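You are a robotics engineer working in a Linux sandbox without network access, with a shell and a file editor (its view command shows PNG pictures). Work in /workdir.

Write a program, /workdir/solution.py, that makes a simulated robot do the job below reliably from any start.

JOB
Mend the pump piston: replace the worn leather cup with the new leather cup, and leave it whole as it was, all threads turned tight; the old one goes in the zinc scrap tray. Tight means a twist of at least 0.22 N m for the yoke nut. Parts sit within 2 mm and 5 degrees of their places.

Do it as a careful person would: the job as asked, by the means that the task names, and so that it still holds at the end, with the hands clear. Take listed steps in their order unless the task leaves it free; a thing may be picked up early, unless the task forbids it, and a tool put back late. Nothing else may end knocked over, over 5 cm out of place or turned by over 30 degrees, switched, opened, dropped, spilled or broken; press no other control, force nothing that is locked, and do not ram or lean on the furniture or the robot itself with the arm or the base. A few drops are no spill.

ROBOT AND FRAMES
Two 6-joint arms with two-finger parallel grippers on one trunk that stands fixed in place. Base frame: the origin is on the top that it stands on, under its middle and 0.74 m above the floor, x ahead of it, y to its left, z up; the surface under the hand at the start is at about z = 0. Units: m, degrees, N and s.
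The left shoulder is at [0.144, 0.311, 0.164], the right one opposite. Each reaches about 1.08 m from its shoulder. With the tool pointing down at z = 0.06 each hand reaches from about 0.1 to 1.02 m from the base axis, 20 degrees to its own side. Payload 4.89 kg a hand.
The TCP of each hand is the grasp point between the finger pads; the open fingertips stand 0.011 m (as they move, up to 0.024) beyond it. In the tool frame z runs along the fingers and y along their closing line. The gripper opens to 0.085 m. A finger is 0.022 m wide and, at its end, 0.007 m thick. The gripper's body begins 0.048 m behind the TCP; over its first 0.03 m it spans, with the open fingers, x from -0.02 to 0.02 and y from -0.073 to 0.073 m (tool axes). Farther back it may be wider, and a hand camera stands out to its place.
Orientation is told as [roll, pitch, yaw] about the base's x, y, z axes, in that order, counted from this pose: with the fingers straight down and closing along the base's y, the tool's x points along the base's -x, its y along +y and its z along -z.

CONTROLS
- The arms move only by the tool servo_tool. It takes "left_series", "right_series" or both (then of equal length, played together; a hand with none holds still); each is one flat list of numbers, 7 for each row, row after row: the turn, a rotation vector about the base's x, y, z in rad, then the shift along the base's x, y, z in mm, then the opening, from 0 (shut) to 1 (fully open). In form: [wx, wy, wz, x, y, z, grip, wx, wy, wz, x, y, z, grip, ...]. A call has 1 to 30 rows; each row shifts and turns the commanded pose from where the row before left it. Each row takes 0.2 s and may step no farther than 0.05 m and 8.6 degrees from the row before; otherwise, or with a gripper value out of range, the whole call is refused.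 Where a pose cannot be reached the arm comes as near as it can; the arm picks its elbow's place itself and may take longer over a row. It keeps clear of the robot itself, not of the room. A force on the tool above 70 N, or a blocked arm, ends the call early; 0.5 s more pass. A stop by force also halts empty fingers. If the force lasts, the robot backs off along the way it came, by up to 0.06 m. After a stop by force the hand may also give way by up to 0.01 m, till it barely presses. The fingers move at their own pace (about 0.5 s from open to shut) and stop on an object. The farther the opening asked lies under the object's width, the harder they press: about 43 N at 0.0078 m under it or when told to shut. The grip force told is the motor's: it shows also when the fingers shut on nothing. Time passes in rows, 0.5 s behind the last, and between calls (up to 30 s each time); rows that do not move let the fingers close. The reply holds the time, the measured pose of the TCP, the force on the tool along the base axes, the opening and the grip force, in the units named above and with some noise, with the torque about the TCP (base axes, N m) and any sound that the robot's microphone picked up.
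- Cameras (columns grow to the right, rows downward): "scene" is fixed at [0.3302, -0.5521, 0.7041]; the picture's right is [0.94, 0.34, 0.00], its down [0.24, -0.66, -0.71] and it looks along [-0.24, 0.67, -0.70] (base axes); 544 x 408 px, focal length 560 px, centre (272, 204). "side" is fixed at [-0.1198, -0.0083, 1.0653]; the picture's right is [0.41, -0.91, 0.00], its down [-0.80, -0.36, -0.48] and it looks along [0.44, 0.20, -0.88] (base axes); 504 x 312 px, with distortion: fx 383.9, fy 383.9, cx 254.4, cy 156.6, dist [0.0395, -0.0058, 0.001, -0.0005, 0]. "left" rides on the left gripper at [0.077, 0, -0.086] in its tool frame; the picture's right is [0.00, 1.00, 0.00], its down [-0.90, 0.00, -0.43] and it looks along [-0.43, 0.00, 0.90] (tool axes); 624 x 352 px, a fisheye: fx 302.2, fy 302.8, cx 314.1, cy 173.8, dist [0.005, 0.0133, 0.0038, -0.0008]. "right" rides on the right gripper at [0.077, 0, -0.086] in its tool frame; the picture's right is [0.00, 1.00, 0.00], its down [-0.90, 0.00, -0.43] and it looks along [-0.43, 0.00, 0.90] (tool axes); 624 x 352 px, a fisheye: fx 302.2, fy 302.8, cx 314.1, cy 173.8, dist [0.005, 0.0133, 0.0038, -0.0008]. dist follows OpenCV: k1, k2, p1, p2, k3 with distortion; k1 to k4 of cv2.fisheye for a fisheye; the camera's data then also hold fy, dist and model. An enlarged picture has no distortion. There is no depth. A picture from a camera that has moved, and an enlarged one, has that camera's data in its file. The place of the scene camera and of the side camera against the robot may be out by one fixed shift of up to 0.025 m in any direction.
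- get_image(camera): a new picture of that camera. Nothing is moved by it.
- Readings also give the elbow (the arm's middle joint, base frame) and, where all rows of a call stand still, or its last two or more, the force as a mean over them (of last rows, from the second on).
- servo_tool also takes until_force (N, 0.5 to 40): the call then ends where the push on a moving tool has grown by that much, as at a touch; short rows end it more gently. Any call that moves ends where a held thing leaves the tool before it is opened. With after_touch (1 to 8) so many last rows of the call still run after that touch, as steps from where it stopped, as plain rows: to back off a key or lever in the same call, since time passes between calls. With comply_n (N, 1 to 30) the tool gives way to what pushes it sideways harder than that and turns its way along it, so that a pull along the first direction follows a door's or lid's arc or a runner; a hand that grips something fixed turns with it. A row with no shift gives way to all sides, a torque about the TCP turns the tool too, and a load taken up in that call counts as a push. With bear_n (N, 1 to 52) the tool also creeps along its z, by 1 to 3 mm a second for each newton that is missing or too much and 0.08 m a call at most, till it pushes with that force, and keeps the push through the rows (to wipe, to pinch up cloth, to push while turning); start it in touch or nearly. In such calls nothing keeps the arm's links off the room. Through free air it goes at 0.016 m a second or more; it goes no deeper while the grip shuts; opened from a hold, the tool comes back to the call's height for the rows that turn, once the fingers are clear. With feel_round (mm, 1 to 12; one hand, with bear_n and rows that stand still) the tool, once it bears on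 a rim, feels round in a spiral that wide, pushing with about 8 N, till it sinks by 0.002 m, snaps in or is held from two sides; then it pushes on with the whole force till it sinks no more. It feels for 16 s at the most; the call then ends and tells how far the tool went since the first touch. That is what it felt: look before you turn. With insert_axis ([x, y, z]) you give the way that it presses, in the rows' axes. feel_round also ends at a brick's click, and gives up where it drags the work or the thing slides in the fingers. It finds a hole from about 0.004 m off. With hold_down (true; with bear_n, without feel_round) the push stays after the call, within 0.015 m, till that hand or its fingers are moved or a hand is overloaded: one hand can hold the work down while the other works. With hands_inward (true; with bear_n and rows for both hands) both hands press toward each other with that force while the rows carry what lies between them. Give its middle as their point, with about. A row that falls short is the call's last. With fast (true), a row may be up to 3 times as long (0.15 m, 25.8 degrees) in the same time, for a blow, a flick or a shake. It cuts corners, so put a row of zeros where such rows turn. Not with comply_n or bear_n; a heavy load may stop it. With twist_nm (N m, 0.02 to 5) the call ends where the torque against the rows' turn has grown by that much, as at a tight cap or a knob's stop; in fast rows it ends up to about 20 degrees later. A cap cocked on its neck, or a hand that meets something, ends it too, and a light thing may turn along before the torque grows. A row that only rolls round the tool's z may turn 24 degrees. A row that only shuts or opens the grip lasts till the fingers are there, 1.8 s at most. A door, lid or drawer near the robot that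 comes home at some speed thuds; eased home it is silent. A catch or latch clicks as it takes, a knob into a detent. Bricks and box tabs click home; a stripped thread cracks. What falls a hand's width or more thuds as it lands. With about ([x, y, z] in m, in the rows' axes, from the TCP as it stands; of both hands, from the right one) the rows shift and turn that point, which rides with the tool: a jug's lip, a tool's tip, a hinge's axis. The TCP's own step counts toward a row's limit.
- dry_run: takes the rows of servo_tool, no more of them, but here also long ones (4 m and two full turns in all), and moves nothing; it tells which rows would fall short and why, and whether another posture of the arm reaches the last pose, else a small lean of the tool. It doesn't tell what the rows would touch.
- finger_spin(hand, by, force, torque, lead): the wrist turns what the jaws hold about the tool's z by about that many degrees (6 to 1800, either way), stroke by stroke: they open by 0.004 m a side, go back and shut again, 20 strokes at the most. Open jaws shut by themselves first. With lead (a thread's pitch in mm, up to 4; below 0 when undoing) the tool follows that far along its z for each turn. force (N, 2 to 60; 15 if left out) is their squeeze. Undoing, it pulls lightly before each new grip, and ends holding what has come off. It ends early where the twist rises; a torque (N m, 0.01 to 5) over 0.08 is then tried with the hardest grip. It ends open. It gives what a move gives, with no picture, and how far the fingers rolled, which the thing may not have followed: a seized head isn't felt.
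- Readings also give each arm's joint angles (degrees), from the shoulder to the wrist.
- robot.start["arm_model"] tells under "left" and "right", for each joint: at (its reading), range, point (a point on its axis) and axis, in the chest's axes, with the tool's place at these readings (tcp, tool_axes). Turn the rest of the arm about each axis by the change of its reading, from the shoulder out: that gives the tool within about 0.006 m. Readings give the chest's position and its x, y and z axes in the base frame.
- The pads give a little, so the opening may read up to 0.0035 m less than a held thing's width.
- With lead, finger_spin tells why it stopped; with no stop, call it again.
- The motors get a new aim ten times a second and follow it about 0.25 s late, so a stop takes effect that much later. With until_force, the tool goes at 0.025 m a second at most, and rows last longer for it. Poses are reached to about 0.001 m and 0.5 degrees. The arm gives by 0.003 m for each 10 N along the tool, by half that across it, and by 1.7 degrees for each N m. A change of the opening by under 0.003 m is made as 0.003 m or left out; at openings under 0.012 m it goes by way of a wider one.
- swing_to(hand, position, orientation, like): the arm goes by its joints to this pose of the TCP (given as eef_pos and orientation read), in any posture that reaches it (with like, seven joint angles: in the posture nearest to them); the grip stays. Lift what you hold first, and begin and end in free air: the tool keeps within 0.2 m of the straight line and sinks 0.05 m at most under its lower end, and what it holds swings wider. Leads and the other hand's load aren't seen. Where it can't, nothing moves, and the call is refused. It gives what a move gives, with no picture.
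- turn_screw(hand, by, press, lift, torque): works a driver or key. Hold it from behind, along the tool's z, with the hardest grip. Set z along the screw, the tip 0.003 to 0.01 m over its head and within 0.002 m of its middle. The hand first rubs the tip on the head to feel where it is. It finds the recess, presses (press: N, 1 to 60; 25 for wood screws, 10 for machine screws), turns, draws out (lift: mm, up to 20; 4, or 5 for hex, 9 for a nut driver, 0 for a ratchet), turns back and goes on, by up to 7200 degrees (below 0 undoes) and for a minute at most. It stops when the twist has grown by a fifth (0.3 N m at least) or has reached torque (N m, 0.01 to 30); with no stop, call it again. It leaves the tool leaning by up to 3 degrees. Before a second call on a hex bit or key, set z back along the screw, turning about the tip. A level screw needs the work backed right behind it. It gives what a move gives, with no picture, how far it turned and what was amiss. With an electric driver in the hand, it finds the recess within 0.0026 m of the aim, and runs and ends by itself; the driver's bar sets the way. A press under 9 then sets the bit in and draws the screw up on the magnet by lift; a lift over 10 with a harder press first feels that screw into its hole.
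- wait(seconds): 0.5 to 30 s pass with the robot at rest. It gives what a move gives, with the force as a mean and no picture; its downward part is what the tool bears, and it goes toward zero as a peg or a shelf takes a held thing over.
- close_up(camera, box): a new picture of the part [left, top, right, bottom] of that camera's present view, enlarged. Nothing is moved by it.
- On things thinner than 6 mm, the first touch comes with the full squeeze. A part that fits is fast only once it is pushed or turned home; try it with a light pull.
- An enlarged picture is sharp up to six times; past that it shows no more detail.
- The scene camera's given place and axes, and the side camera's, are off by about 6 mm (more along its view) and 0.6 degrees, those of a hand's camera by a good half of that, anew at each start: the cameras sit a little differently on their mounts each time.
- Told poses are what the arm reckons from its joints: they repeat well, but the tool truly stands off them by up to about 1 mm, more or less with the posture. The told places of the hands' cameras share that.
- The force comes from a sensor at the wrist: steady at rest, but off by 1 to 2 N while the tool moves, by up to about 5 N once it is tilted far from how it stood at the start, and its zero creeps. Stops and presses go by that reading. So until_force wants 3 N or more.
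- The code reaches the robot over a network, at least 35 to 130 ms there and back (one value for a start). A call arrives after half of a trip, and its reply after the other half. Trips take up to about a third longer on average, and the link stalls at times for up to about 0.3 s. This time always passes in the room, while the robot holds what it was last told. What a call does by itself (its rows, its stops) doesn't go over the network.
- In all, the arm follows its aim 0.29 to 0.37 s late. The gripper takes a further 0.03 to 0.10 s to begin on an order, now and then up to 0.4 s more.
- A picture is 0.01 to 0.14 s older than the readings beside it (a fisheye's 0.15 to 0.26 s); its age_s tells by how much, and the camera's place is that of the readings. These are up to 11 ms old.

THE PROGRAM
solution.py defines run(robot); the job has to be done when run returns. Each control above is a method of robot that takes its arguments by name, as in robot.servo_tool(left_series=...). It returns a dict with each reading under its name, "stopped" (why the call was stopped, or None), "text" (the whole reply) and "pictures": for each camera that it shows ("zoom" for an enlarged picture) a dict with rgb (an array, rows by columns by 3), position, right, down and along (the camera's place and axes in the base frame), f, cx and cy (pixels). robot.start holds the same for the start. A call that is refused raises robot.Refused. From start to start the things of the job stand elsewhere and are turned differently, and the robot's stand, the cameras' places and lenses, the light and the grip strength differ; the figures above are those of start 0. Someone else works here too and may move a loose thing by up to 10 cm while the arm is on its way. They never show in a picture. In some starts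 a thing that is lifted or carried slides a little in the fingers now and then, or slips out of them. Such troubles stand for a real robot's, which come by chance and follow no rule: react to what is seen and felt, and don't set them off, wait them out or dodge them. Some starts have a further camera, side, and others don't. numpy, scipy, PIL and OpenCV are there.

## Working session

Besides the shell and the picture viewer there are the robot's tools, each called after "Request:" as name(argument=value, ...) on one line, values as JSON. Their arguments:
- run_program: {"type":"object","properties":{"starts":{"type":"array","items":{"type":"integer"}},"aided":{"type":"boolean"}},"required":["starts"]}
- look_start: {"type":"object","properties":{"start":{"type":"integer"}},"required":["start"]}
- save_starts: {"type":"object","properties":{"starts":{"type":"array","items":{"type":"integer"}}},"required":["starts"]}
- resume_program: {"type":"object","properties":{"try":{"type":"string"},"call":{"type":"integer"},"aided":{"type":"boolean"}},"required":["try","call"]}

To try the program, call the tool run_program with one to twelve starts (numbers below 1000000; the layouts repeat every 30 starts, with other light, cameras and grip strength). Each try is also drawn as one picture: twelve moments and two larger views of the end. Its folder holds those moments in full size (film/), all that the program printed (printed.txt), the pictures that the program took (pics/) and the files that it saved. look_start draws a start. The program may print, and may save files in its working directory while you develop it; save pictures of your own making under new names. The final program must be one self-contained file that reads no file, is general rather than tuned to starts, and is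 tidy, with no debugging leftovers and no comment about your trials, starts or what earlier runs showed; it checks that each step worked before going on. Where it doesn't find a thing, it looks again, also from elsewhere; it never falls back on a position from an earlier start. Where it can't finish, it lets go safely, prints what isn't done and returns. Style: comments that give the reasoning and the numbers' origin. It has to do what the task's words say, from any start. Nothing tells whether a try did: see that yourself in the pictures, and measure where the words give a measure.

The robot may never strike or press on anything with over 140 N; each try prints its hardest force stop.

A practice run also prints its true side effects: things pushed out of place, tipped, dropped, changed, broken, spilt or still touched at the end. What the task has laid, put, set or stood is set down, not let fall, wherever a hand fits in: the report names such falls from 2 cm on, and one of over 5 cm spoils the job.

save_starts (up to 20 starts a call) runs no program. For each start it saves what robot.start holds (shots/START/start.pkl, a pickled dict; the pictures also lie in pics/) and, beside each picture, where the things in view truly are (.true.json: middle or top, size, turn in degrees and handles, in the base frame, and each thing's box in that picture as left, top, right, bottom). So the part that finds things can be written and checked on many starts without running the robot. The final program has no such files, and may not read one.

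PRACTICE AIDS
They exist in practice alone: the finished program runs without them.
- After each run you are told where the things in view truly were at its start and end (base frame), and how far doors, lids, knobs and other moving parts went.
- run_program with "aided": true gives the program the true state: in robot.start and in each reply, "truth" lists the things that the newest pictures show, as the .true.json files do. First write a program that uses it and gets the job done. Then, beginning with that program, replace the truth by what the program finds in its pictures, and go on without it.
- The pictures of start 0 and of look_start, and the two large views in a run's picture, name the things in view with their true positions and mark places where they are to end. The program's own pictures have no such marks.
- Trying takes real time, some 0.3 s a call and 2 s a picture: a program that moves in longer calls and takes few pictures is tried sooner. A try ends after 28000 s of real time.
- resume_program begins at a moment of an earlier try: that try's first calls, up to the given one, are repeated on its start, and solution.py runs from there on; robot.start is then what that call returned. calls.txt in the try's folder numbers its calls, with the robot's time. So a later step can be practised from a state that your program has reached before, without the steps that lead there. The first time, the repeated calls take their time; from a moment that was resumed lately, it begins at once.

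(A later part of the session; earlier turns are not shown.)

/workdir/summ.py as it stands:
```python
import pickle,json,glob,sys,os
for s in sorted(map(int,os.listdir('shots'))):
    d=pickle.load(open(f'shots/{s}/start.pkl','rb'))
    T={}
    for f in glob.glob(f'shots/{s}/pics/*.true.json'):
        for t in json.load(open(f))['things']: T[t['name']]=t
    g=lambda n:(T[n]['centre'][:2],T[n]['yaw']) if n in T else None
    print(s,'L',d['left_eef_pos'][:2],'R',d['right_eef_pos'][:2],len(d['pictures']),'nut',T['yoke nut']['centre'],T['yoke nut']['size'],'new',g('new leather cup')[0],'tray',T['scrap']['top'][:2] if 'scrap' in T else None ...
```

View /workdir/pics/m1.png

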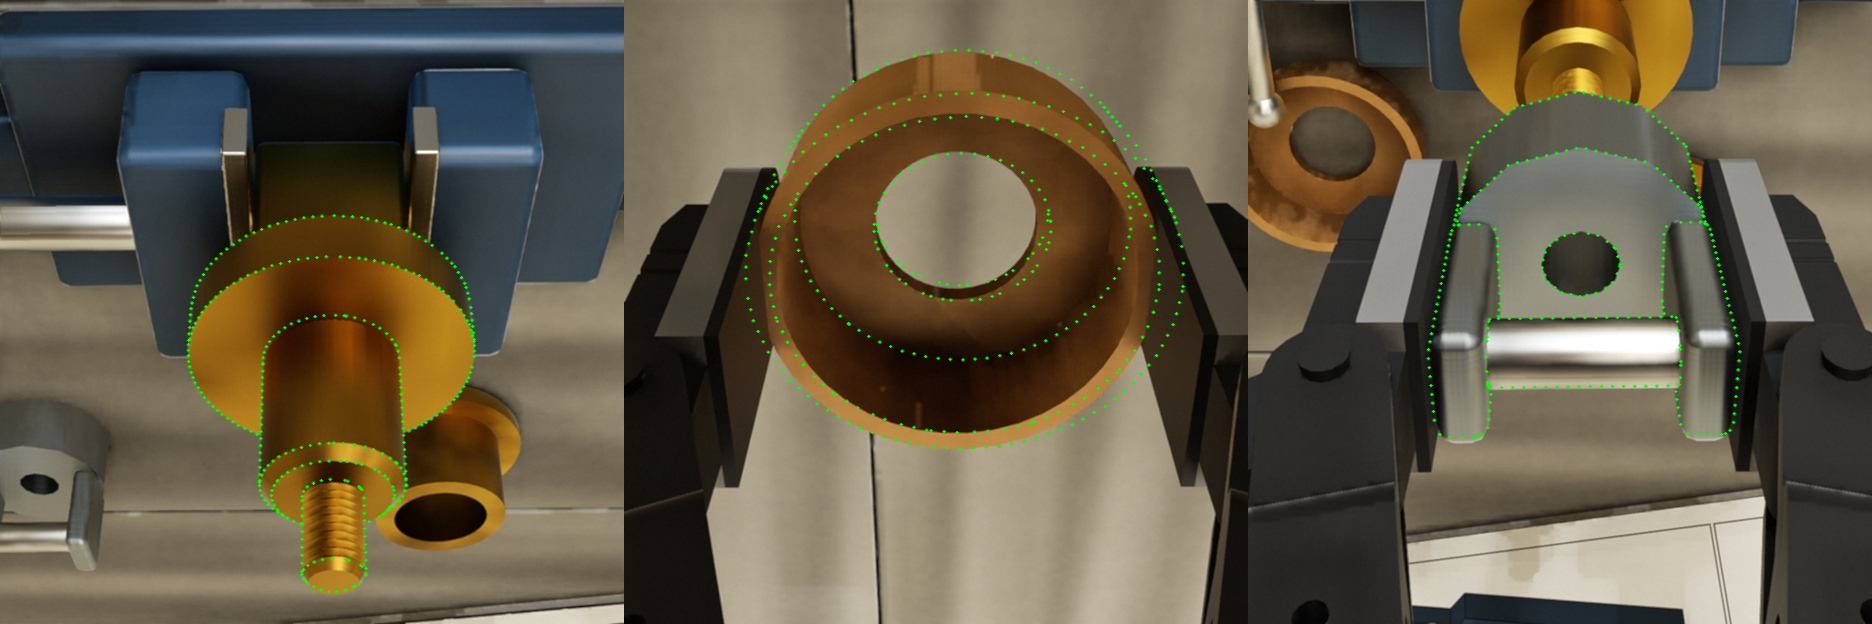

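```bash
cd /workdir && ls && ls src dev runs && cat src/a_head.py src/b_shapes.py
```

```text
dev
mont.py
pics
runs
shots
solution.py
src
start0
summ.py
dev:
M.pkl
base.py
cam4.npy
dims.py
e1.py
e2.py
e3.py
e4.py
e5.py
e6.py
e7.py
e8.py
e9.py
lib.py
t1.py
t2.py
t3.py

runs:
002_start7
003_start4
004_start4
005_start4
006_start7
007_start4
008_start0
008_start12
008_start18
008_start6
008_start7
008_start9
009_start18
009_start6
009_start9
010_start6
011_start6

src:
a_head.py
b_shapes.py
c_vision.py
d_find.py
e_hand.py
"""Replace the worn leather cup of a pump piston that stands in a vice.

From the bottom up the piston is: brass body with boss and stud, leather cup (mouth up),
spreader ring (flange down), yoke nut. The program unscrews the nut, sets nut and ring on the
bench, lays the worn cup in the tray, fits the new cup, and puts ring and nut back.

Everything is found with the hand cameras, by fitting the edges of 3-D models to the pictures.
Lengths are in metres and angles in degrees unless a comment says otherwise.
"""
from collections import namedtuple

import cv2
import numpy as np
from scipy import ndimage
from scipy.spatial.transform import Rotation

MM = 0.001
UP = np.array([0.0, 0.0, 1.0])


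class GiveUp(Exception):
    """A step could not be done, even after trying again."""


class Lost(Exception):
    """The part is no longer in the fingers."""


def turn(roll=0.0, pitch=0.0, yaw=0.0):
    return Rotation.from_euler("xyz", [roll, pitch, yaw], degrees=True).as_matrix()


def unit(v):
    return v / np.maximum(np.linalg.norm(v, axis=-1, keepdims=True), 1e-12)


def wrap(angle, period=360.0):
    return (angle + period / 2) % period - period / 2


def apart(a, b):
    """Distance between two points as seen from above."""
    return float(np.hypot(a[0] - b[0], a[1] - b[1]))


class Pose(namedtuple("Pose", "p axes")):
    """A frame: its origin and its three axes as columns. a @ b is b given in the frame a."""

    def __matmul__(self, other):
        return Pose(self.p + self.axes @ other.p, self.axes @ other.axes)

    def inverse(self):
        return Pose(-self.axes.T @ self.p, self.axes.T)

    def apply(self, points):
        return points @ self.axes.T + self.p

    def nudged(self, step):
        """Shifted by step[:3] and turned about its origin by the rotation vector step[3:] (rad)."""
        return Pose(self.p + step[:3], Rotation.from_rotvec(step[3:]).as_matrix() @ self.axes)

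    @property
    def tilt(self):
        return float(np.degrees(np.arccos(np.clip(self.axes[2, 2], -1, 1))))

    @property
    def yaw(self):
        return float(np.degrees(np.arctan2(-self.axes[0, 1], self.axes[1, 1])))


ORIGIN = Pose(np.zeros(3), np.eye(3))


def upright(xy, z=0.0, yaw=0.0):
    return Pose(np.array([xy[0], xy[1], z], float), turn(yaw=yaw))


# ---------------------------------------------------------------------------------------------
# Models of the things
# ---------------------------------------------------------------------------------------------

def loft(rings):
    """Outward-facing quads between successive rings of points; the last ring joins the first."""
    a = np.asarray(rings, float)
    b = np.roll(a, -1, axis=0)
    return np.stack([a, np.roll(a, -1, axis=1), np.roll(b, -1, axis=1), b], 2).reshape(-1, 4, 3)


def lathe(profile, sides=32):
    """A turned solid from its closed, anticlockwise (radius, height) profile."""
    angle = np.arange(sides) * 2 * np.pi / sides
    return loft([np.c_[r * np.cos(angle), r * np.sin(angle), np.full(sides, z)]
                 for r, z in profile])


def block(half_x, half_y, profile):
    """A block with round corners: a turned solid with its quarters drawn apart."""
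    angle = np.radians(np.arange(15, 360, 30))
    arc = np.c_[np.cos(angle), np.sin(angle)] / np.cos(angle[0])
    return loft([np.c_[r * arc + (r > 0) * np.sign(arc) * [half_x, half_y], np.full(12, z)]
                 for r, z in profile])


class Shape:
    """A solid made of quads (given in mm); it tells which of its edges a camera would see."""

    def __init__(self, *solids):
        quads = np.concatenate(solids) * MM
        normals = np.cross(quads[:, 2] - quads[:, 0], quads[:, 3] - quads[:, 1])
        solid = np.linalg.norm(normals, axis=1) > 1e-12
        self.quads, self.normals = quads[solid], unit(normals[solid])
        self.points = np.unique(self.quads.reshape(-1, 3).round(7), axis=0)
        self.middle = (self.points.min(0) + self.points.max(0)) / 2
        self.radius = np.linalg.norm(self.points - self.middle, axis=1).max()
        faces = {}
        for index, quad in enumerate(self.quads.round(7).tolist()):
            for a, b in zip(quad, quad[1:] + quad[:1]):
                if a != b:
                    faces.setdefault(tuple(sorted((tuple(a), tuple(b)))), []).append(index)
        self.ends = np.array([edge for edge, pair in faces.items() if len(pair) == 2])
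        self.sides = np.array([pair for pair in faces.values() if len(pair) == 2])
        # Faces that meet at over 40 degrees differ enough in shade to show a line.
        self.crease = np.prod(self.normals[self.sides], axis=1).sum(1) < np.cos(np.radians(40))

    def edges(self, pose, eye, count=240):
        """Up to count points on the visible creases and outline, and the edges' directions."""
        eye = pose.inverse().apply(eye)
        front = ((eye - self.quads[:, 0]) * self.normals).sum(1) > 0
        facing = front[self.sides].sum(1)
        ends = self.ends[(facing == 1) | (self.crease & (facing == 2))]
        along = ends[:, 1] - ends[:, 0]
        length = np.linalg.norm(along, axis=1)
        run = np.cumsum(length)
        marks = (np.arange(count) + 0.5) * run[-1] / count
        edge = np.searchsorted(run, marks)
        points = ends[edge, 1] - along[edge] * ((run[edge] - marks) / length[edge])[:, None]
        # A point is hidden if, seen from the eye, it is a positive mix of a triangle's corners
        # whose shares add up to more than one.
        quads = self.quads[front] - eye
        triangles = np.concatenate([quads[:, :3], quads[:, [0, 2, 3]]])
        triangles = triangles[np.abs(np.linalg.det(triangles)) > 1e-13]
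        shares = (points - eye) @ np.linalg.inv(triangles)
        seen = ~((shares.min(2) > -1e-9) & (shares.sum(2) > 1.001)).any(0)
        return points[seen], unit(along[edge][seen])


def yoke_nut():
    """A twelve-sided nut that carries two lugs with a pin between them, along its y."""
    body = lathe([(5.3, 0), (18, 0), (18, 16), (5.3, 16)], 12)
    lug = block(5.4, 1.4, [(0, 16), (1.5, 16), (1.5, 38.9), (1.1, 39.6), (0.4, 40), (0, 40)])
    pin = lathe([(0, -11), (3.95, -11), (3.95, 11), (0, 11)], 16) @ turn(roll=90).T
    return np.concatenate([body, lug + [0, 13.8, 0], lug - [0, 13.8, 0], pin + [0, 0, 33]])


# Tests on a colour's warmth and lightness against the bench's (see tint), set about half way
# between the values of the thing and of the bench.
def is_warm(warmth, lightness):
    return warmth > 0.35


def is_dark(warmth, lightness):
    return (lightness < -0.5) & (warmth > -0.4) & (warmth < 0.35)


def is_grey(warmth, lightness):
    return (lightness > -0.8) & (warmth > -0.45) & (warmth < 0.25)


class Thing:
    """What the program knows of a thing beforehand. All lengths are given in mm.

    period: the turn about its axis after which it looks the same (0 if it is round).
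    seat: the height of its foot in the finished piston. grip: the height of the TCP over its
    foot in a grasp. width: its width there. squeeze: the opening asked for to carry it.
    """

    def __init__(self, name, solid, colour, period=0, seat=0, grip=0, width=0, squeeze=0):
        self.name, self.solid, self.colour, self.period = name, solid, colour, period
        self.seat, self.grip, self.width, self.squeeze = np.array([seat, grip, width, squeeze]) * MM
        self.shape = Shape(solid)
        self.height = self.shape.points[:, 2].max()
        self.radius = np.hypot(*self.shape.points[:, :2].T).max()

    def turns(self, pose):
        """The pose, turned about the upright in steps of 10 degrees as far as that shows."""
        yaws = np.arange(-self.period / 2, self.period / 2, 10) if self.period else [0]
        return [Pose(pose.p, turn(yaw=yaw) @ pose.axes) for yaw in yaws]


# Dimensions in mm, measured in enlarged pictures. Each origin is the middle of the thing's foot;
# the body's is on the bench under it.
BODY = lathe([(0, 49), (25, 49), (25, 58), (12, 58), (12, 84), (10, 86), (5, 86), (5, 100.4),
              (3.8, 101.6), (0, 101.6)])
CUP = lathe([(12.7, 0), (26.6, 0), (28.1, 8.5), (28.5, 17), (25.4, 17), (24.1, 3.8), (12.7, 3.8)])
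BOSS_TOP, STUD_TOP = 86 * MM, 102 * MM

# The fingertips stand 18 to 22 mm beyond the TCP at these widths, so with these grip heights they
# end 4 mm over what lies below: the body's flange, the cup's rim, the ring.
# Rigid parts get the full squeeze; 7 mm under their width the leather cups get some 10 N.
WORN = Thing("worn leather cup", CUP, is_dark, seat=58, grip=22, width=57, squeeze=50)
NEW = Thing("new leather cup", CUP, is_warm, seat=58, grip=22, width=57, squeeze=50)
RING = Thing("spreader ring",
             lathe([(12.4, 0), (23.5, 0), (23.5, 6), (17.45, 6), (17.45, 28), (12.4, 28)]),
             is_warm, seat=62, grip=39, width=35, squeeze=24)
NUT = Thing("yoke nut", yoke_nut(), is_grey, period=180, seat=90, grip=26, width=36, squeeze=24)
TRAY = Thing("scrap tray", block(47, 57, [(0, 0), (8, 0), (8, 22), (5, 22), (5, 4), (0, 4)]),
             is_grey, period=180)


def piston(stack):
    """The body with these parts on it, as one thing."""
    solid = np.concatenate([BODY] + [part.solid + [0, 0, part.seat / MM] for part in stack])
    return Thing("piston", solid, None, period=180 if NUT in stack else 0)
```

```bash
cd /workdir && cat src/c_vision.py src/d_find.py
```

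```text
# ---------------------------------------------------------------------------------------------
# Pictures
# ---------------------------------------------------------------------------------------------

DIRECTIONS = 12  # edge directions told apart when searching


class View:
    """A picture and its camera. mount is the camera's true pose in the frame told for it."""

    def __init__(self, picture, mount):
        self.rgb = np.asarray(picture["rgb"], np.float32)
        axes = np.stack([picture[key] for key in ("right", "down", "along")], axis=1)
        self.told = Pose(np.asarray(picture["position"], float), axes)
        self.mount = mount
        self.focal = np.array([picture["f"], picture.get("fy", picture["f"])])
        self.centre = np.array([picture["cx"], picture["cy"]]) - 0.5
        self.fisheye = picture["dist"] if picture.get("model") == "fisheye" else None
        self.size = np.array(self.rgb.shape[1::-1])
        self.maps = {}

    @property
    def camera(self):
        return self.told @ self.mount

    def bent(self, angle):
        """The fisheye's image radius, in focal lengths, of a ray at this angle (rad)."""
        return angle * (1 + sum(k * angle ** (2 * i + 2) for i, k in enumerate(self.fisheye)))

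    def project(self, points, mount=None):
        camera = self.camera if mount is None else self.told @ mount
        q = (points - camera.p) @ camera.axes
        if self.fisheye is None:
            return q[..., :2] / np.maximum(q[..., 2:], MM) * self.focal + self.centre
        angle = np.arctan2(np.linalg.norm(q[..., :2], axis=-1, keepdims=True), q[..., 2:])
        return unit(q[..., :2]) * self.bent(np.minimum(angle, 1.6)) * self.focal + self.centre

    def on_plane(self, pixels, z):
        """Where the rays through these pixels meet the level z."""
        q = (pixels - self.centre) / self.focal
        if self.fisheye is not None:
            angles = np.linspace(0, 1.5, 300)
            radius = np.linalg.norm(q, axis=-1, keepdims=True)
            q = unit(q) * np.tan(np.interp(radius, self.bent(angles), angles))
        camera = self.camera
        rays = q @ camera.axes[:, :2].T + camera.axes[:, 2]
        return camera.p + rays * (z - camera.p[2]) / np.minimum(rays[..., 2:], -1e-3)

    def scale(self, point):
        """Pixels per metre at this point."""
        return self.focal[0] / np.linalg.norm(point - self.camera.p)

    def inside(self, pixels, margin=0):
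        return ((pixels >= margin) & (pixels <= self.size - 1 - margin)).all(-1)

    def lookup(self, image, pixels, *layer):
        """The values of an image (or of layers of it) at the pixels; zero outside the picture."""
        u, v = np.moveaxis(np.clip(np.rint(pixels), 0, self.size - 1).astype(int), -1, 0)
        return image[(*layer, v, u)] * self.inside(pixels)

    def outline(self, pose, points, tangents):
        """A model's edge points in the picture, and the edges' normals there."""
        pixels = self.project(pose.apply(points))
        along = unit(self.project(pose.apply(points + 0.1 * MM * tangents)) - pixels)
        return pixels, np.c_[-along[:, 1], along[:, 0]]

    def edge_maps(self, reach):
        """Per direction, how clearly (0 to 1) an edge runs within reach pixels of each pixel."""
        if reach not in self.maps:
            blur = max(0.7, 0.4 * reach)
            image = cv2.GaussianBlur(np.log(self.rgb + 20), (0, 0), blur)
            dv, du = np.gradient(image * (blur + 0.7), axis=(0, 1))
            uu, uv, vv = (du * du).sum(2), (du * dv).sum(2), (dv * dv).sum(2)
            disc = cv2.getStructuringElement(cv2.MORPH_ELLIPSE, (reach // 2 * 2 + 1,) * 2)
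            maps = []
            for angle in np.arange(DIRECTIONS) * 2 * np.pi / DIRECTIONS:
                # Signed agreement with the direction; steps of under some 7 % in brightness fade.
                agree = ((uu - vv) * np.cos(angle) + 2 * uv * np.sin(angle)) / (uu + vv + 0.06 ** 2)
                spread = cv2.dilate(np.maximum(agree, 0).astype(np.float32) ** 2, disc)
                maps.append(cv2.GaussianBlur(spread, (0, 0), blur))
            self.maps[reach] = np.array(maps)
        return self.maps[reach]

    def colour(self, shape, pose):
        """The median colour of what the model covers in the picture."""
        mask = np.zeros(self.rgb.shape[:2], np.uint8)
        for quad in np.rint(self.project(pose.apply(shape.quads))).astype(np.int32):
            cv2.fillConvexPoly(mask, quad, 1)
        return np.median(self.rgb[mask > 0], axis=0) if mask.any() else np.zeros(3)


def grid(radius, step, first=(1, 0, 0), second=(0, 1, 0)):
    """Shifts that fill a disc, level unless two other directions are given."""
    n = int(np.ceil(radius / step))
    a, b = np.mgrid[-n:n + 1, -n:n + 1].reshape(2, -1) * step
    keep = np.hypot(a, b) <= radius + step / 2
    return np.outer(a[keep], first) + np.outer(b[keep], second)


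def search(view, shape, poses, shifts, step):
    """Slide the model from each pose by all the shifts; returns (score, pose), the best first."""
    scale = view.scale(poses[0].apply(shape.middle))
    maps = view.edge_maps(int(np.clip(round(step * scale), 1, 12)))
    found = []
    for pose in poses:
        pixels, normals = view.outline(pose, *shape.edges(pose, view.camera.p, 120))
        angle = np.arctan2(normals[:, 1], normals[:, 0])
        layer = np.rint(angle * DIRECTIONS / np.pi).astype(int) % DIRECTIONS
        middle = pose.apply(shape.middle)
        moved = view.project(middle + shifts) - view.project(middle)
        scores = view.lookup(maps, pixels + moved[:, None], layer).mean(1)
        best = scores.argmax()
        found.append((scores[best], Pose(pose.p + shifts[best], pose.axes)))
    return sorted(found, key=lambda item: -item[0])


def nearest_edges(view, pixels, normals, reach):
    """For each point, how far along its normal the picture's edge lies, and how clear it is."""
    offsets = np.arange(-np.ceil(reach) - 1.5, np.ceil(reach) + 1.6, 0.5)
    line = pixels[:, None] + offsets[:, None] * normals[:, None]
    sideways = (normals[:, ::-1] * [1, -1])[:, None]
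    profile = np.mean([cv2.remap(view.rgb, (line + k * sideways).astype(np.float32), None,
                                 cv2.INTER_LINEAR, borderMode=cv2.BORDER_REPLICATE)
                       for k in (-2, -1, 0, 1, 2)], axis=0)
    slope = np.linalg.norm(ndimage.gaussian_filter1d(profile, 2.0, 1, 1, mode="nearest"), axis=2)
    contrast = slope / (profile.mean(2) + 20)
    before, here, after = slope[:, :-2], slope[:, 1:-1], slope[:, 2:]
    # 0.02 per half pixel is a few times the slope that grain and wood figure give.
    clear = (contrast ** 2 / (contrast ** 2 + 0.02 ** 2))[:, 1:-1] * ((here > before) & (here >= after))
    best = (clear * np.exp(-0.5 * (offsets[1:-1] / reach) ** 2)).argmax(1)
    before, here, after, clear = (a[np.arange(len(best)), best] for a in (before, here, after, clear))
    peak = np.clip(0.25 * (after - before) / np.maximum(2 * here - before - after, 1e-6), -0.25, 0.25)
    return offsets[best + 1] + peak, clear * view.inside(pixels, 2)


Fit = namedtuple("Fit", "support pose")


def refine(views, shape, pose, slack, mount_slack=(0, 0)):
    """Pull the model's edges onto those in the pictures, by robust least squares.

    slack says how uncertain the pose is: x, y, z in mm, then turns about these axes. With
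    mount_slack (mm, degrees) the views' common camera mount is corrected too. The result's
    support is the share of the model's edges that the pictures confirm.
    """
    sigma = np.r_[slack, np.repeat(mount_slack, 3)] * np.tile(np.repeat([MM, np.pi / 180], 3), 2)
    free = np.flatnonzero(sigma)
    start, first_mount = pose, views[0].mount
    x = np.zeros(12)

    def pixels_at(view, points, x):
        return view.project(start.nudged(x[:6]).apply(points), first_mount.nudged(x[6:]))

    for reach in np.array([2.0, 1.5, 1.2, 0.9, 0.7, 0.5, 0.5]) * MM:
        rows, misses, weights, hits = [], [], [], []
        for view in views:
            points, tangents = shape.edges(pose, view.camera.p)
            pixels, normals = view.outline(pose, points, tangents)
            span = max(2.0, reach * view.scale(pose.apply(shape.middle)))
            miss, clear = nearest_edges(view, pixels, normals, span)
            slopes = [((pixels_at(view, points, x + 1e-5 * np.eye(12)[i]) - pixels) * normals).sum(1)
                      for i in free]
            rows.append(np.transpose(slopes) * sigma[free] / 1e-5 / span)
            misses.append(miss / span)
            weights.append(clear)
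            hits.append(clear * (np.abs(miss) < 0.7 * span))
        rows, misses, weights = map(np.concatenate, (rows, misses, weights))
        step = np.zeros(len(free))
        for _ in range(4):
            weighted = rows.T * (4 * weights / (1 + (2 * (misses - rows @ step)) ** 2) ** 2)
            step = np.linalg.solve(weighted @ rows + np.eye(len(free)),
                                   weighted @ misses - x[free] / sigma[free])
        x[free] += step * sigma[free]
        pose = start.nudged(x[:6])
        for view in views:
            view.mount = first_mount.nudged(x[6:])
    return Fit(float(np.concatenate(hits).mean()), pose)


# A right fit has a support of 0.7 to 0.95, a fit on something else rarely more than 0.5.
SURE = 0.6


def match(view, thing, pose, radius):
    """The best fit of a thing that stands like pose, turned any way, within radius of it."""
    step = max(MM, radius / 25)
    found = search(view, thing.shape, thing.turns(pose), grid(radius, step), step)
    slack = (3, 3, 0.5, 0, 0, 5 if thing.period else 0)
    return max((refine([view], thing.shape, guess, slack) for _, guess in found[:3]),
               key=lambda fit: fit.support)


def tint(rgb, bench):
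    """Warmth (red against blue) and lightness as log ratios to the bench's colour.

    The bench stands in for a grey card, which takes out the camera's cast and brightness.
    """
    ratio = np.log((rgb + 10.0) / (bench + 10.0))
    return ratio[..., 0] - ratio[..., 2], ratio.mean(-1)


class Overhead(View):
    """A wide picture, redrawn as if the camera had looked straight down.

    It always shows the same patch of bench, all that both hands could work on, at the same scale.
    """

    LEFT, TOP, PIXEL, SIZE = -0.05, 0.55, 1.25 * MM, (560, 880)

    def __init__(self, view):
        x, y, z = view.camera.p
        super().__init__({"rgb": np.zeros((*self.SIZE[::-1], 3)), "position": (x, y, z),
                          "right": (1, 0, 0), "down": (0, -1, 0), "along": (0, 0, -1),
                          "f": z / self.PIXEL, "cx": (x - self.LEFT) / self.PIXEL,
                          "cy": (self.TOP - y) / self.PIXEL}, ORIGIN)
        self.ground = self.on_plane(np.indices(self.SIZE).T, 0)
        source = view.project(self.ground).astype(np.float32)
        self.shown = view.inside(source)
        self.rgb = cv2.remap(view.rgb, source, None, cv2.INTER_LINEAR,
                             borderMode=cv2.BORDER_REPLICATE)
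        # Between the arms' feet most of what shows is bare bench.
        between = (np.abs(self.ground[..., :2] - [0.2, 0]) < [0.15, 0.3]).all(-1)
        self.bench = np.median(self.rgb[between], axis=0)
        self.warmth, self.lightness = tint(cv2.medianBlur(self.rgb, 5), self.bench)
        # The limits take in the wood's figure and soft shadows, but not white paper.
        self.bare = (self.shown & (np.abs(self.warmth) < 0.16)
                     & (self.lightness > -0.6) & (self.lightness < 0.35))

    def blobs(self, thing, before=None, count=12):
        """Where there are part-sized patches of the thing's colour; new ones count more."""
        local = cv2.medianBlur(self.rgb.astype(np.uint8), 81).astype(np.float32)
        likeness = np.minimum(np.hypot(*tint(self.rgb, local)) / 0.25, 1)
        likeness = likeness * (thing.colour or is_warm)(self.warmth, self.lightness) * self.shown
        if before is not None:
            change = np.hypot(self.warmth - before.warmth, self.lightness - before.lightness)
            likeness *= np.clip(change / 0.25, 0.3, 1)
        mass = ndimage.gaussian_filter(likeness, 14 * MM / self.PIXEL)
        v, u = np.nonzero((mass == ndimage.maximum_filter(mass, 25)) & (mass > 0.03))
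        best = np.argsort(-mass[v, u])[:count]
        return self.on_plane(np.c_[u, v][best], thing.shape.middle[2])

    def guesses(self, thing, before=None):
        """Poses at which the thing may stand upright on the bench, the likeliest first."""
        if thing is TRAY:  # it has much the bench's colour, so its outline is sought everywhere
            places, radius, step = self.ground[56::112, 48::112].reshape(-1, 3), 0.1, 5 * MM
        else:
            places, radius, step = self.blobs(thing, before), 0.024, 1.5 * MM
        found = [search(self, thing.shape, thing.turns(upright(place)), grid(radius, step), step)[0]
                 for place in places]
        return [pose for _, pose in sorted(found, key=lambda item: -item[0])]

    def room(self):
        """For each pixel, the distance to the nearest thing that is not bare bench."""
        return ndimage.distance_transform_edt(self.bare) * self.PIXEL
```

```bash
cd /workdir && cat src/e_hand.py dev/lib.py dev/t3.py dev/base.py mont.py; nproc
```

```text
# ---------------------------------------------------------------------------------------------
# The hands
# ---------------------------------------------------------------------------------------------

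FINGERS_DOWN = np.diag([-1.0, 1.0, -1.0])  # the tool's axes at orientation [0, 0, 0]
WIDE_OPEN = 0.085
WRIST_OFFSET = 0.127  # the tool stands this far inward of the arm's plane (from arm_model)
WRIST_RANGE = 165     # of the last joint's 175 degrees either way
HIGH = 0.38           # a TCP height like those at the start, over everything on the bench

# Ways to rest the idle arm: its heading toward the other arm's side, and its reach. Each turns
# its bulky shoulder away from another part of the bench.
RESTS = ((0, 0.44), (25, 0.44), (-60, 0.22))
REST_HEIGHT = 0.58


def place(xy, z, yaw=0.0, pitch=0.0):
    """A place of the tool: x, y, z, roll, pitch, yaw. Yaw counts on past 180, as the wrist does."""
    return np.array([xy[0], xy[1], z, 0.0, pitch, yaw])


def changed(where, dz=0.0, dyaw=0.0, z=None):
    return where + [0, 0, dz if z is None else z - where[2], 0, 0, dyaw]


def frame(where):
    """The hand's frame at a place: at the TCP, y along the closing line, z toward the wrist."""
    return Pose(where[:3], turn(*where[3:]))


def rows_between(start, end, opening, step, angle):
    """Rows of servo_tool from one place to another, none longer than step and angle."""
    change = end - start
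    count = int(np.ceil(max(np.linalg.norm(change[:3]) / step, np.abs(change[3:]).sum() / angle, 1)))
    turns = Rotation.from_euler("xyz", np.linspace(start, end, count + 1)[:, 3:], degrees=True)
    return [[*spin, *(change[:3] / count / MM), min(opening / WIDE_OPEN, 1.0)]
            for spin in (turns[1:] * turns[:-1].inv()).as_rotvec()]


def flat(rows):
    return [float(value) for row in rows for value in row]


class Hand:
    """One arm with its gripper and camera."""

    def __init__(self, robot, side):
        self.robot, self.side, self.reply = robot, side, robot.start
        self.inward = 1 if side == "right" else -1
        self.foot = np.add(robot.start["arm_model"][side]["point"][0], robot.start["chest position"])
        self.aim = self.measured
        self.opening = self.read("opening")
        self.lens = View(robot.start["pictures"][side], ORIGIN)
        self.lens_in_hand = self.pose.inverse() @ self.lens.told
        self.mount = ORIGIN
        self.axis = None  # the piston's axis as this arm reckons it; known once it is calibrated

    def read(self, name):
        return np.array(self.reply[f"{self.side}_{name}"], float)

    @property
    def measured(self):
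        joints, (roll, pitch, yaw) = self.read("joint angles"), self.read("orientation")
        wound = self.inward * (joints[0] - joints[6])
        return np.r_[self.read("eef_pos"), roll, pitch, wound + wrap(yaw - wound)]

    @property
    def pose(self):
        return frame(self.measured)

    @property
    def holding(self):
        """Whether something keeps the fingers from the opening asked."""
        return self.read("opening") > self.opening + 1.2 * MM and self.read("finger_force") > 3

    def heading(self, xy):
        """The direction of the arm's plane with the tool over xy: the middle of its yaw range."""
        bearing = np.arctan2(xy[1] - self.foot[1], xy[0] - self.foot[0])
        aside = np.arcsin(min(WRIST_OFFSET / max(apart(xy, self.foot), MM), 1))
        return np.degrees(bearing - self.inward * aside)

    def place_of(self, pose, near=None):
        """The place that gives the hand this frame, with the yaw nearest to near or mid-range."""
        roll, pitch, yaw = Rotation.from_matrix(pose.axes).as_euler("xyz", degrees=True)
        near = self.heading(pose.p) if near is None else near
        return np.r_[pose.p, roll, pitch, near + wrap(yaw - near)]

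    def way_to_rest(self, rest):
        heading, reach = rest
        xy = self.foot + turn(yaw=self.inward * heading) @ [reach, self.inward * WRIST_OFFSET, 0]
        return [changed(self.aim, z=max(HIGH, self.aim[2])),
                place(xy, REST_HEIGHT, self.inward * heading)]

    def still(self, count=1):
        return rows_between(self.aim, self.aim, self.opening, 1, 1) * count

    def play(self, rows, end, **feel):
        """Run rows that lead to the place end. Returns why they were stopped, or None."""
        for first in range(0, len(rows), 30):
            series = {f"{self.side}_series": flat(rows[first:first + 30])}
            self.reply = self.robot.servo_tool(**series, **feel)
            if self.reply["stopped"]:
                break
        stop = self.reply["stopped"]
        error = self.measured - end
        if stop or "bear_n" in feel or "comply_n" in feel:
            self.aim = self.measured
        elif np.linalg.norm(error[:3]) > 8 * MM or np.abs(error[3:]).max() > 5:
            self.aim, stop = self.measured, "the arm fell short"
        else:
            # Rows count from the commanded pose, about which the readings scatter by 0.5 mm.
            self.aim = end + 0.6 * error
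        return stop

    def move(self, end, opening=None, step=0.04, angle=8.0, pause=0, **feel):
        """One straight move, with pause still rows behind it."""
        self.opening = self.opening if opening is None else opening
        rows = rows_between(self.aim, end, self.opening, step, angle)
        return self.play(rows + self.still(pause), end, **feel)

    def fingers(self, opening):
        return self.move(self.aim, opening)

    def picture(self, point=None, radius=None):
        """The whole view, or an enlarged picture of a ball round a point (None if out of view)."""
        if point is None:
            return View(self.robot.get_image(camera=self.side)["pictures"][self.side], self.mount)
        self.lens.told, self.lens.mount = self.pose @ self.lens_in_hand, self.mount
        middle, size = self.lens.project(point), self.lens.size
        if not self.lens.inside(middle):
            return None
        half = np.clip(radius * self.lens.scale(point), 40, size.min() / 2)
        middle = np.clip(middle, half, size - half)
        box = [int(round(value)) for value in (*(middle - half), *(middle + half))]
        return View(self.robot.close_up(camera=self.side, box=box)["pictures"]["zoom"], self.mount)

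import glob,pickle,json,time,os
for _f in sorted(glob.glob('/workdir/src/*.py')): exec(compile(open(_f).read(),_f,'exec'))
EYE=Pose(np.zeros(3),np.eye(3))
np.set_printoptions(suppress=True,linewidth=160)
def LP(f): return pickle.load(open('/workdir/runs/'+f+'.pkl','rb'))
def draw(view,shape,pose,im=None,col=(0,255,0)):
    if im is None: im=view.rgb.astype(np.uint8)[:,:,::-1].copy()
    px,n=view.outline(pose,*shape.edges(pose,view.camera.p,400))
    for u in px: cv2.circle(im,tuple(np.rint(u*8).astype(int).tolist()),8,col,-1,cv2.LINE_AA,3)
    return im
def sheet(name,ims,cols,w=400):
    ims=[cv2.resize(i,(w,int(i.shape[0]*w/i.shape[1])),interpolation=cv2.INTER_AREA) for i in ims]; h=max(i.shape[0] for i in ims)
    W=np.zeros((h*((len(ims)+cols-1)//cols),w*cols,3),np.uint8)
    for k,i in enumerate(ims): W[k//cols*h:k//cols*h+i.shape[0],k%cols*w:k%cols*w+w]=i
    cv2.imwrite('/workdir/pics/'+name+'.png',W)
def fm(m): return (m.p*1000).round(2).tolist(),np.degrees(Rotation.from_matrix(m.axes).as_rotvec()).round(2).tolist()
exec(open('/workdir/dev/lib.py').read())
P=piston([WORN,RING,NUT]); ims=[]
for f in sorted(glob.glob('/workdir/runs/008*/sv0.pkl')):
    p=pickle.load(open(f,'rb')); T={t['name']:t for t in p['truth']}; t=time.time()
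    o=Overhead(View(p,EYE)); out=[]
    for th,n in ((P,'yoke nut'),(NEW,'new leather cup'),(TRAY,'zinc scrap tray')):
        g=o.guesses(th); d=[apart(x.p,T[n]['centre']) for x in g]; k=int(np.argmax(np.array(d)<.02)); out.append((k,round(d[k]*1000),round(g[k].yaw)))
    print(f[14:26],out,round(time.time()-t,1))
    im=o.rgb.astype(np.uint8)[:,:,::-1].copy(); im[~o.bare]//=2; im[~o.bare,2]+=100; ims.append(im)
sheet('m1',ims,6,280)
m4=EYE.nudged(np.r_[-.00336,.00144,-.00488,np.radians([.21,-.1,.14])])
for n,z in (('g1',0),('g2',.118)):
  for w in (51,52,53,54):
    v=View(LP('007_start4/'+n),m4); S=Shape(CUP*[1,w/57,1]); p=search(v,S,[upright((.243,.285),z,90)],grid(.006,.001),.001)[0][1]
    f=refine([v],S,p,(2,2,2,3,3,10)); print(w,round(f.support,2),fm(f.pose))
import numpy as np, pickle, cv2
from scipy.spatial.transform import Rotation as Rot
def ori(rpy): return Rot.from_euler('xyz',rpy,degrees=True)
class Arm:
    def __init__(s,robot,side,st):
        s.r=robot; s.side=side; s.st=st; s.grip=min(1.0,st['last'][side+'_opening']/0.085); s.sync()
    def sync(s):
        s.p=s.pos; q=s.last[s.side+'_joint angles']; s.rot=ori(s.rpy)
        y=(q[0]-q[6]) if s.side=='right' else (q[6]-q[0])
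        s.yaw=s.rpy[2]+360*round((y-s.rpy[2])/360)
    @property
    def last(s): return s.st['last']
    @property
    def pos(s): return np.array(s.last[s.side+'_eef_pos'])
    @property
    def rpy(s): return np.array(s.last[s.side+'_orientation'])
    def rd(s,k): return np.array(s.last[s.side+'_'+k])
    def show(s,tag=''):
        l=s.last;p=s.side
        print(tag,'t',l['time'],l[p+'_eef_pos'],l[p+'_orientation'],'F',l[p+'_force'],'T',l[p+'_wrist_torque'],l[p+'_opening'],l[p+'_finger_force'],*[e[:110] for e in extra(l)])
    def rows(s,rows,**k):
        s.st['last']=s.r.servo_tool(**{s.side+'_series':[float(v) for r in rows for v in r]},**k); return s.last
    def go(s,p=None,yaw=None,grip=None,step=0.04,still=0,ang=8,**k):
        if grip is not None: s.grip=grip
        p=s.p if p is None else np.array(p,float); yaw=s.yaw if yaw is None else yaw
        d=p-s.p
        n=int(max(1,np.ceil(np.linalg.norm(d)/step),np.ceil(abs(yaw-s.yaw)/ang)))
        rows=[];r=s.rot
        for i in range(1,n+1):
            r2=ori([0,0,s.yaw+(yaw-s.yaw)*i/n]); rows.append([*(r2*r.inv()).as_rotvec(),*(d*1000/n),s.grip]); r=r2
        rows+=[[0]*6+[s.grip]]*still
        s.p=p;s.yaw=yaw;s.rot=r
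        while rows:
            s.rows(rows[:30],**k); rows=rows[30:]
            if s.last['stopped']: s.sync(); break
        if 'bear_n' in k or 'comply_n' in k: s.sync()
        return s.last
    def z(s,z,**k): return s.go([s.p[0],s.p[1],z],**k)
def setup(robot):
    st={'last':robot.start}
    return Arm(robot,'left',st),Arm(robot,'right',st)
def save(name,pic):
    cv2.imwrite(name+'.png',pic['rgb'][:,:,::-1]); pickle.dump(pic,open(name+'.pkl','wb'))
def tr(robot,names=(),cam='right',tag=None):
    r=robot.get_image(camera=cam)
    if tag: save(tag,r['pictures'][cam])
    return tt(r,*names)
def tt(r,*names):
    T={t['name']:t for t in r['truth']}
    for n in names:
        if n in T: print('    ',n,T[n]['centre'],T[n]['yaw'],T[n]['tilt'],T[n]['foot_top_z'])
    return T
def extra(r):
    return [l for l in r['text'].split('\n') if not l.startswith(('left_','right_','chest','time','head','right joints','left joints'))]
def zoom(robot,tag,box,cam='right'):
    r=robot.close_up(camera=cam,box=box); save(tag,r['pictures']['zoom'])
def snap(robot,A,tag,box=None):
    r=robot.get_image(camera=A.side) if box is None else robot.close_up(camera=A.side,box=box)
    pic=dict(r['pictures'][A.side if box is None else 'zoom'])
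    pic['tcp']=A.pos; pic['rpy']=A.rpy; pic['truth']=r.get('truth'); pic['keys']=list(r)
    save(tag,pic)
import builtins
def print(*a,**k):
    with open('log.txt','a') as f: builtins.print(*a,file=f,**k)
import sys
from PIL import Image
out=sys.argv[1]; cols=int(sys.argv[2]); w=int(sys.argv[3]); ims=[]
for f in sys.argv[4:]:
    rot=f.endswith('@'); im=Image.open(f.rstrip('@')).convert('RGB')
    if rot: im=im.rotate(180)
    ims.append(im.resize((w,int(im.height*w/im.width)),Image.LANCZOS))
h=max(i.height for i in ims); rows=(len(ims)+cols-1)//cols
W=Image.new('RGB',(w*cols,h*rows))
for i,im in enumerate(ims): W.paste(im,((i%cols)*w,(i//cols)*h))
W.save('/workdir/pics/'+out+'.png')
2
```

```bash
cd /workdir && sed -i "s/(TRAY,'zinc scrap tray')/(TRAY,'scrap')/; s/T\[n\]\['centre'\]/T[n].get('centre',T[n].get('top'))/" dev/t3.py && python dev/t3.py; python summ.py
```

```text
008_start0/s [(0, 2, 0), (0, 2, 0), (0, 1, 0)] 9.7
008_start12/ [(0, 162, -70), (0, 5, 0), (0, 1, 0)] 8.6
008_start18/ [(0, 3, 60), (0, 3, 0), (0, 7, 0)] 8.8
008_start6/s [(0, 3, 0), (0, 3, 0), (0, 4, 0)] 7.6
008_start7/s [(0, 1, -40), (0, 4, 0), (0, 6, 0)] 7.5
008_start9/s [(0, 1, 20), (1, 1, 0), (0, 1, 0)] 7.8
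51 0.8 ([245.96, 282.15, 3.18], [-1.11, 0.59, 90.0])
52 0.79 ([245.92, 283.47, 1.64], [-0.29, -0.06, 89.86])
53 0.82 ([245.87, 284.91, 0.01], [0.76, -0.87, 88.62])
54 0.74 ([245.86, 286.32, -1.56], [1.65, -1.83, 88.36])
51 0.73 ([246.25, 281.65, 120.72], [-1.12, 0.62, 89.73])
52 0.72 ([246.21, 282.98, 119.16], [-0.27, -0.04, 89.51])
53 0.81 ([246.13, 284.53, 117.43], [0.94, -0.85, 88.37])
54 0.72 ([246.1, 285.89, 115.91], [1.95, -1.6, 86.82])
0 L [0.4592, 0.5584] R [0.3868, 0.0327] 4 nut [0.2, 0.15, 0.11] [0.036, 0.036, 0.04] new [0.08, 0.118] tray [0.2, -0.1] leaf ([0.41, 0.151], -90.0)
1 L [0.55, 0.3823] R [0.5355, -0.1668] 4 nut [0.2, 0.05, 0.11] [0.036, 0.036, 0.04] new [0.194, 0.188] tray [0.2, -0.2] leaf ([0.406, 0.045], -86.0)
2 L [0.502, 0.2512] R [0.5504, -0.1093] 4 nut [0.2, 0.1, 0.11] [0.036, 0.036, 0.04] new [0.289, 0.011] tray [0.2, -0.15] leaf ([0.511, 0.079], -96.0)
3 L [0.5366, 0.5197] R [0.3878, 0.0216] 4 nut [0.2, 0.1, 0.11] [0.036, 0.036, 0.04] new [0.195, 0.298] tray [0.2, -0.15] leaf ([0.497, 0.104], -84.0)
4 L [0.5799, 0.5641] R [0.4679, -0.0812] 4 nut [0.3, 0.1, 0.11] [0.036, 0.036, 0.04] new [0.243, 0.285] tray [0.3, -0.15] leaf ([0.612, 0.101], -80.0)
5 L [0.566, 0.3206] R [0.5449, -0.1359] 4 nut [0.3, 0.1, 0.11] [0.036, 0.036, 0.04] new [0.174, 0.101] tray [0.3, -0.15] leaf ([0.55, 0.119], -90.0)
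6 L [0.5147, 0.2226] R [0.4967, -0.2606] 4 nut [0.3, 0.0, 0.11] [0.036, 0.036, 0.04] new [0.206, 0.169] tray [0.3, -0.25] leaf ([0.613, -0.013], -91.0)
7 L [0.5665, 0.5547] R [0.5595, 0.0399] 4 nut [0.2, 0.1, 0.11] [0.036, 0.036, 0.04] new [0.197, 0.35] tray [0.2, -0.15] leaf ([0.487, 0.086], -82.0)
8 L [0.5611, 0.0081] R [0.5324, -0.4304] 4 nut [0.2, -0.05, 0.11] [0.036, 0.036, 0.04] new [0.243, 0.08] tray [0.2, -0.3] leaf ([0.414, -0.051], -90.0)
9 L [0.5642, 0.288] R [0.5193, -0.2126] 4 nut [0.3, 0.05, 0.11] [0.036, 0.036, 0.04] new [0.098, 0.107] tray [0.3, -0.2] leaf ([0.555, 0.038], -83.0)
10 L [0.5523, 0.0983] R [0.6292, -0.3986] 4 nut [0.25, 0.0, 0.11] [0.036, 0.036, 0.04] new [0.14, 0.007] tray [0.25, -0.25] leaf ([0.511, -0.022], -93.0)
11 L [0.5327, 0.1747] R [0.5325, -0.2678] 4 nut [0.2, 0.05, 0.11] [0.036, 0.036, 0.04] new [0.331, 0.039] tray [0.2, -0.2] leaf ([0.511, 0.045], -98.0)
12 L [0.5492, 0.1151] R [0.4977, -0.2584] 4 nut [0.2, 0.0, 0.11] [0.036, 0.036, 0.04] new [0.068, 0.13] tray [0.2, -0.25] leaf ([0.419, -0.019], -97.0)
13 L [0.5156, 0.22] R [0.4626, -0.1076] 4 nut [0.3, 0.05, 0.11] [0.036, 0.036, 0.04] new [0.321, 0.194] tray [0.3, -0.2] leaf ([0.534, 0.045], -90.0)
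14 L [0.4701, 0.484] R [0.4739, -0.0192] 4 nut [0.3, 0.15, 0.11] [0.036, 0.036, 0.04] new [0.147, 0.228] tray [0.3, -0.1] leaf ([0.609, 0.152], -95.0)
15 L [0.5575, 0.0597] R [0.5256, -0.4356] 4 nut [0.3, -0.05, 0.11] [0.036, 0.036, 0.04] new [0.215, -0.103] tray [0.3, -0.3] leaf ([0.575, -0.033], -92.0)
16 L [0.5571, 0.4481] R [0.559, -0.0494] 4 nut [0.3, 0.1, 0.11] [0.036, 0.036, 0.04] new [0.229, 0.258] tray [0.3, -0.15] leaf ([0.59, 0.102], -102.0)
17 L [0.5414, 0.1474] R [0.5871, -0.3625] 4 nut [0.2, 0.0, 0.11] [0.036, 0.036, 0.04] new [0.276, 0.16] tray [0.2, -0.25] leaf ([0.517, -0.029], -91.0)
18 L [0.3868, -0.0359] R [0.3743, -0.4753] 4 nut [0.2, -0.05, 0.11] [0.036, 0.036, 0.04] new [0.093, 0.05] tray [0.2, -0.3] leaf ([0.452, -0.054], -106.0)
19 L [0.4728, 0.0463] R [0.5303, -0.3324] 4 nut [0.25, -0.05, 0.11] [0.036, 0.036, 0.04] new [0.313, 0.125] tray [0.25, -0.3] leaf ([0.494, -0.077], -86.0)
```

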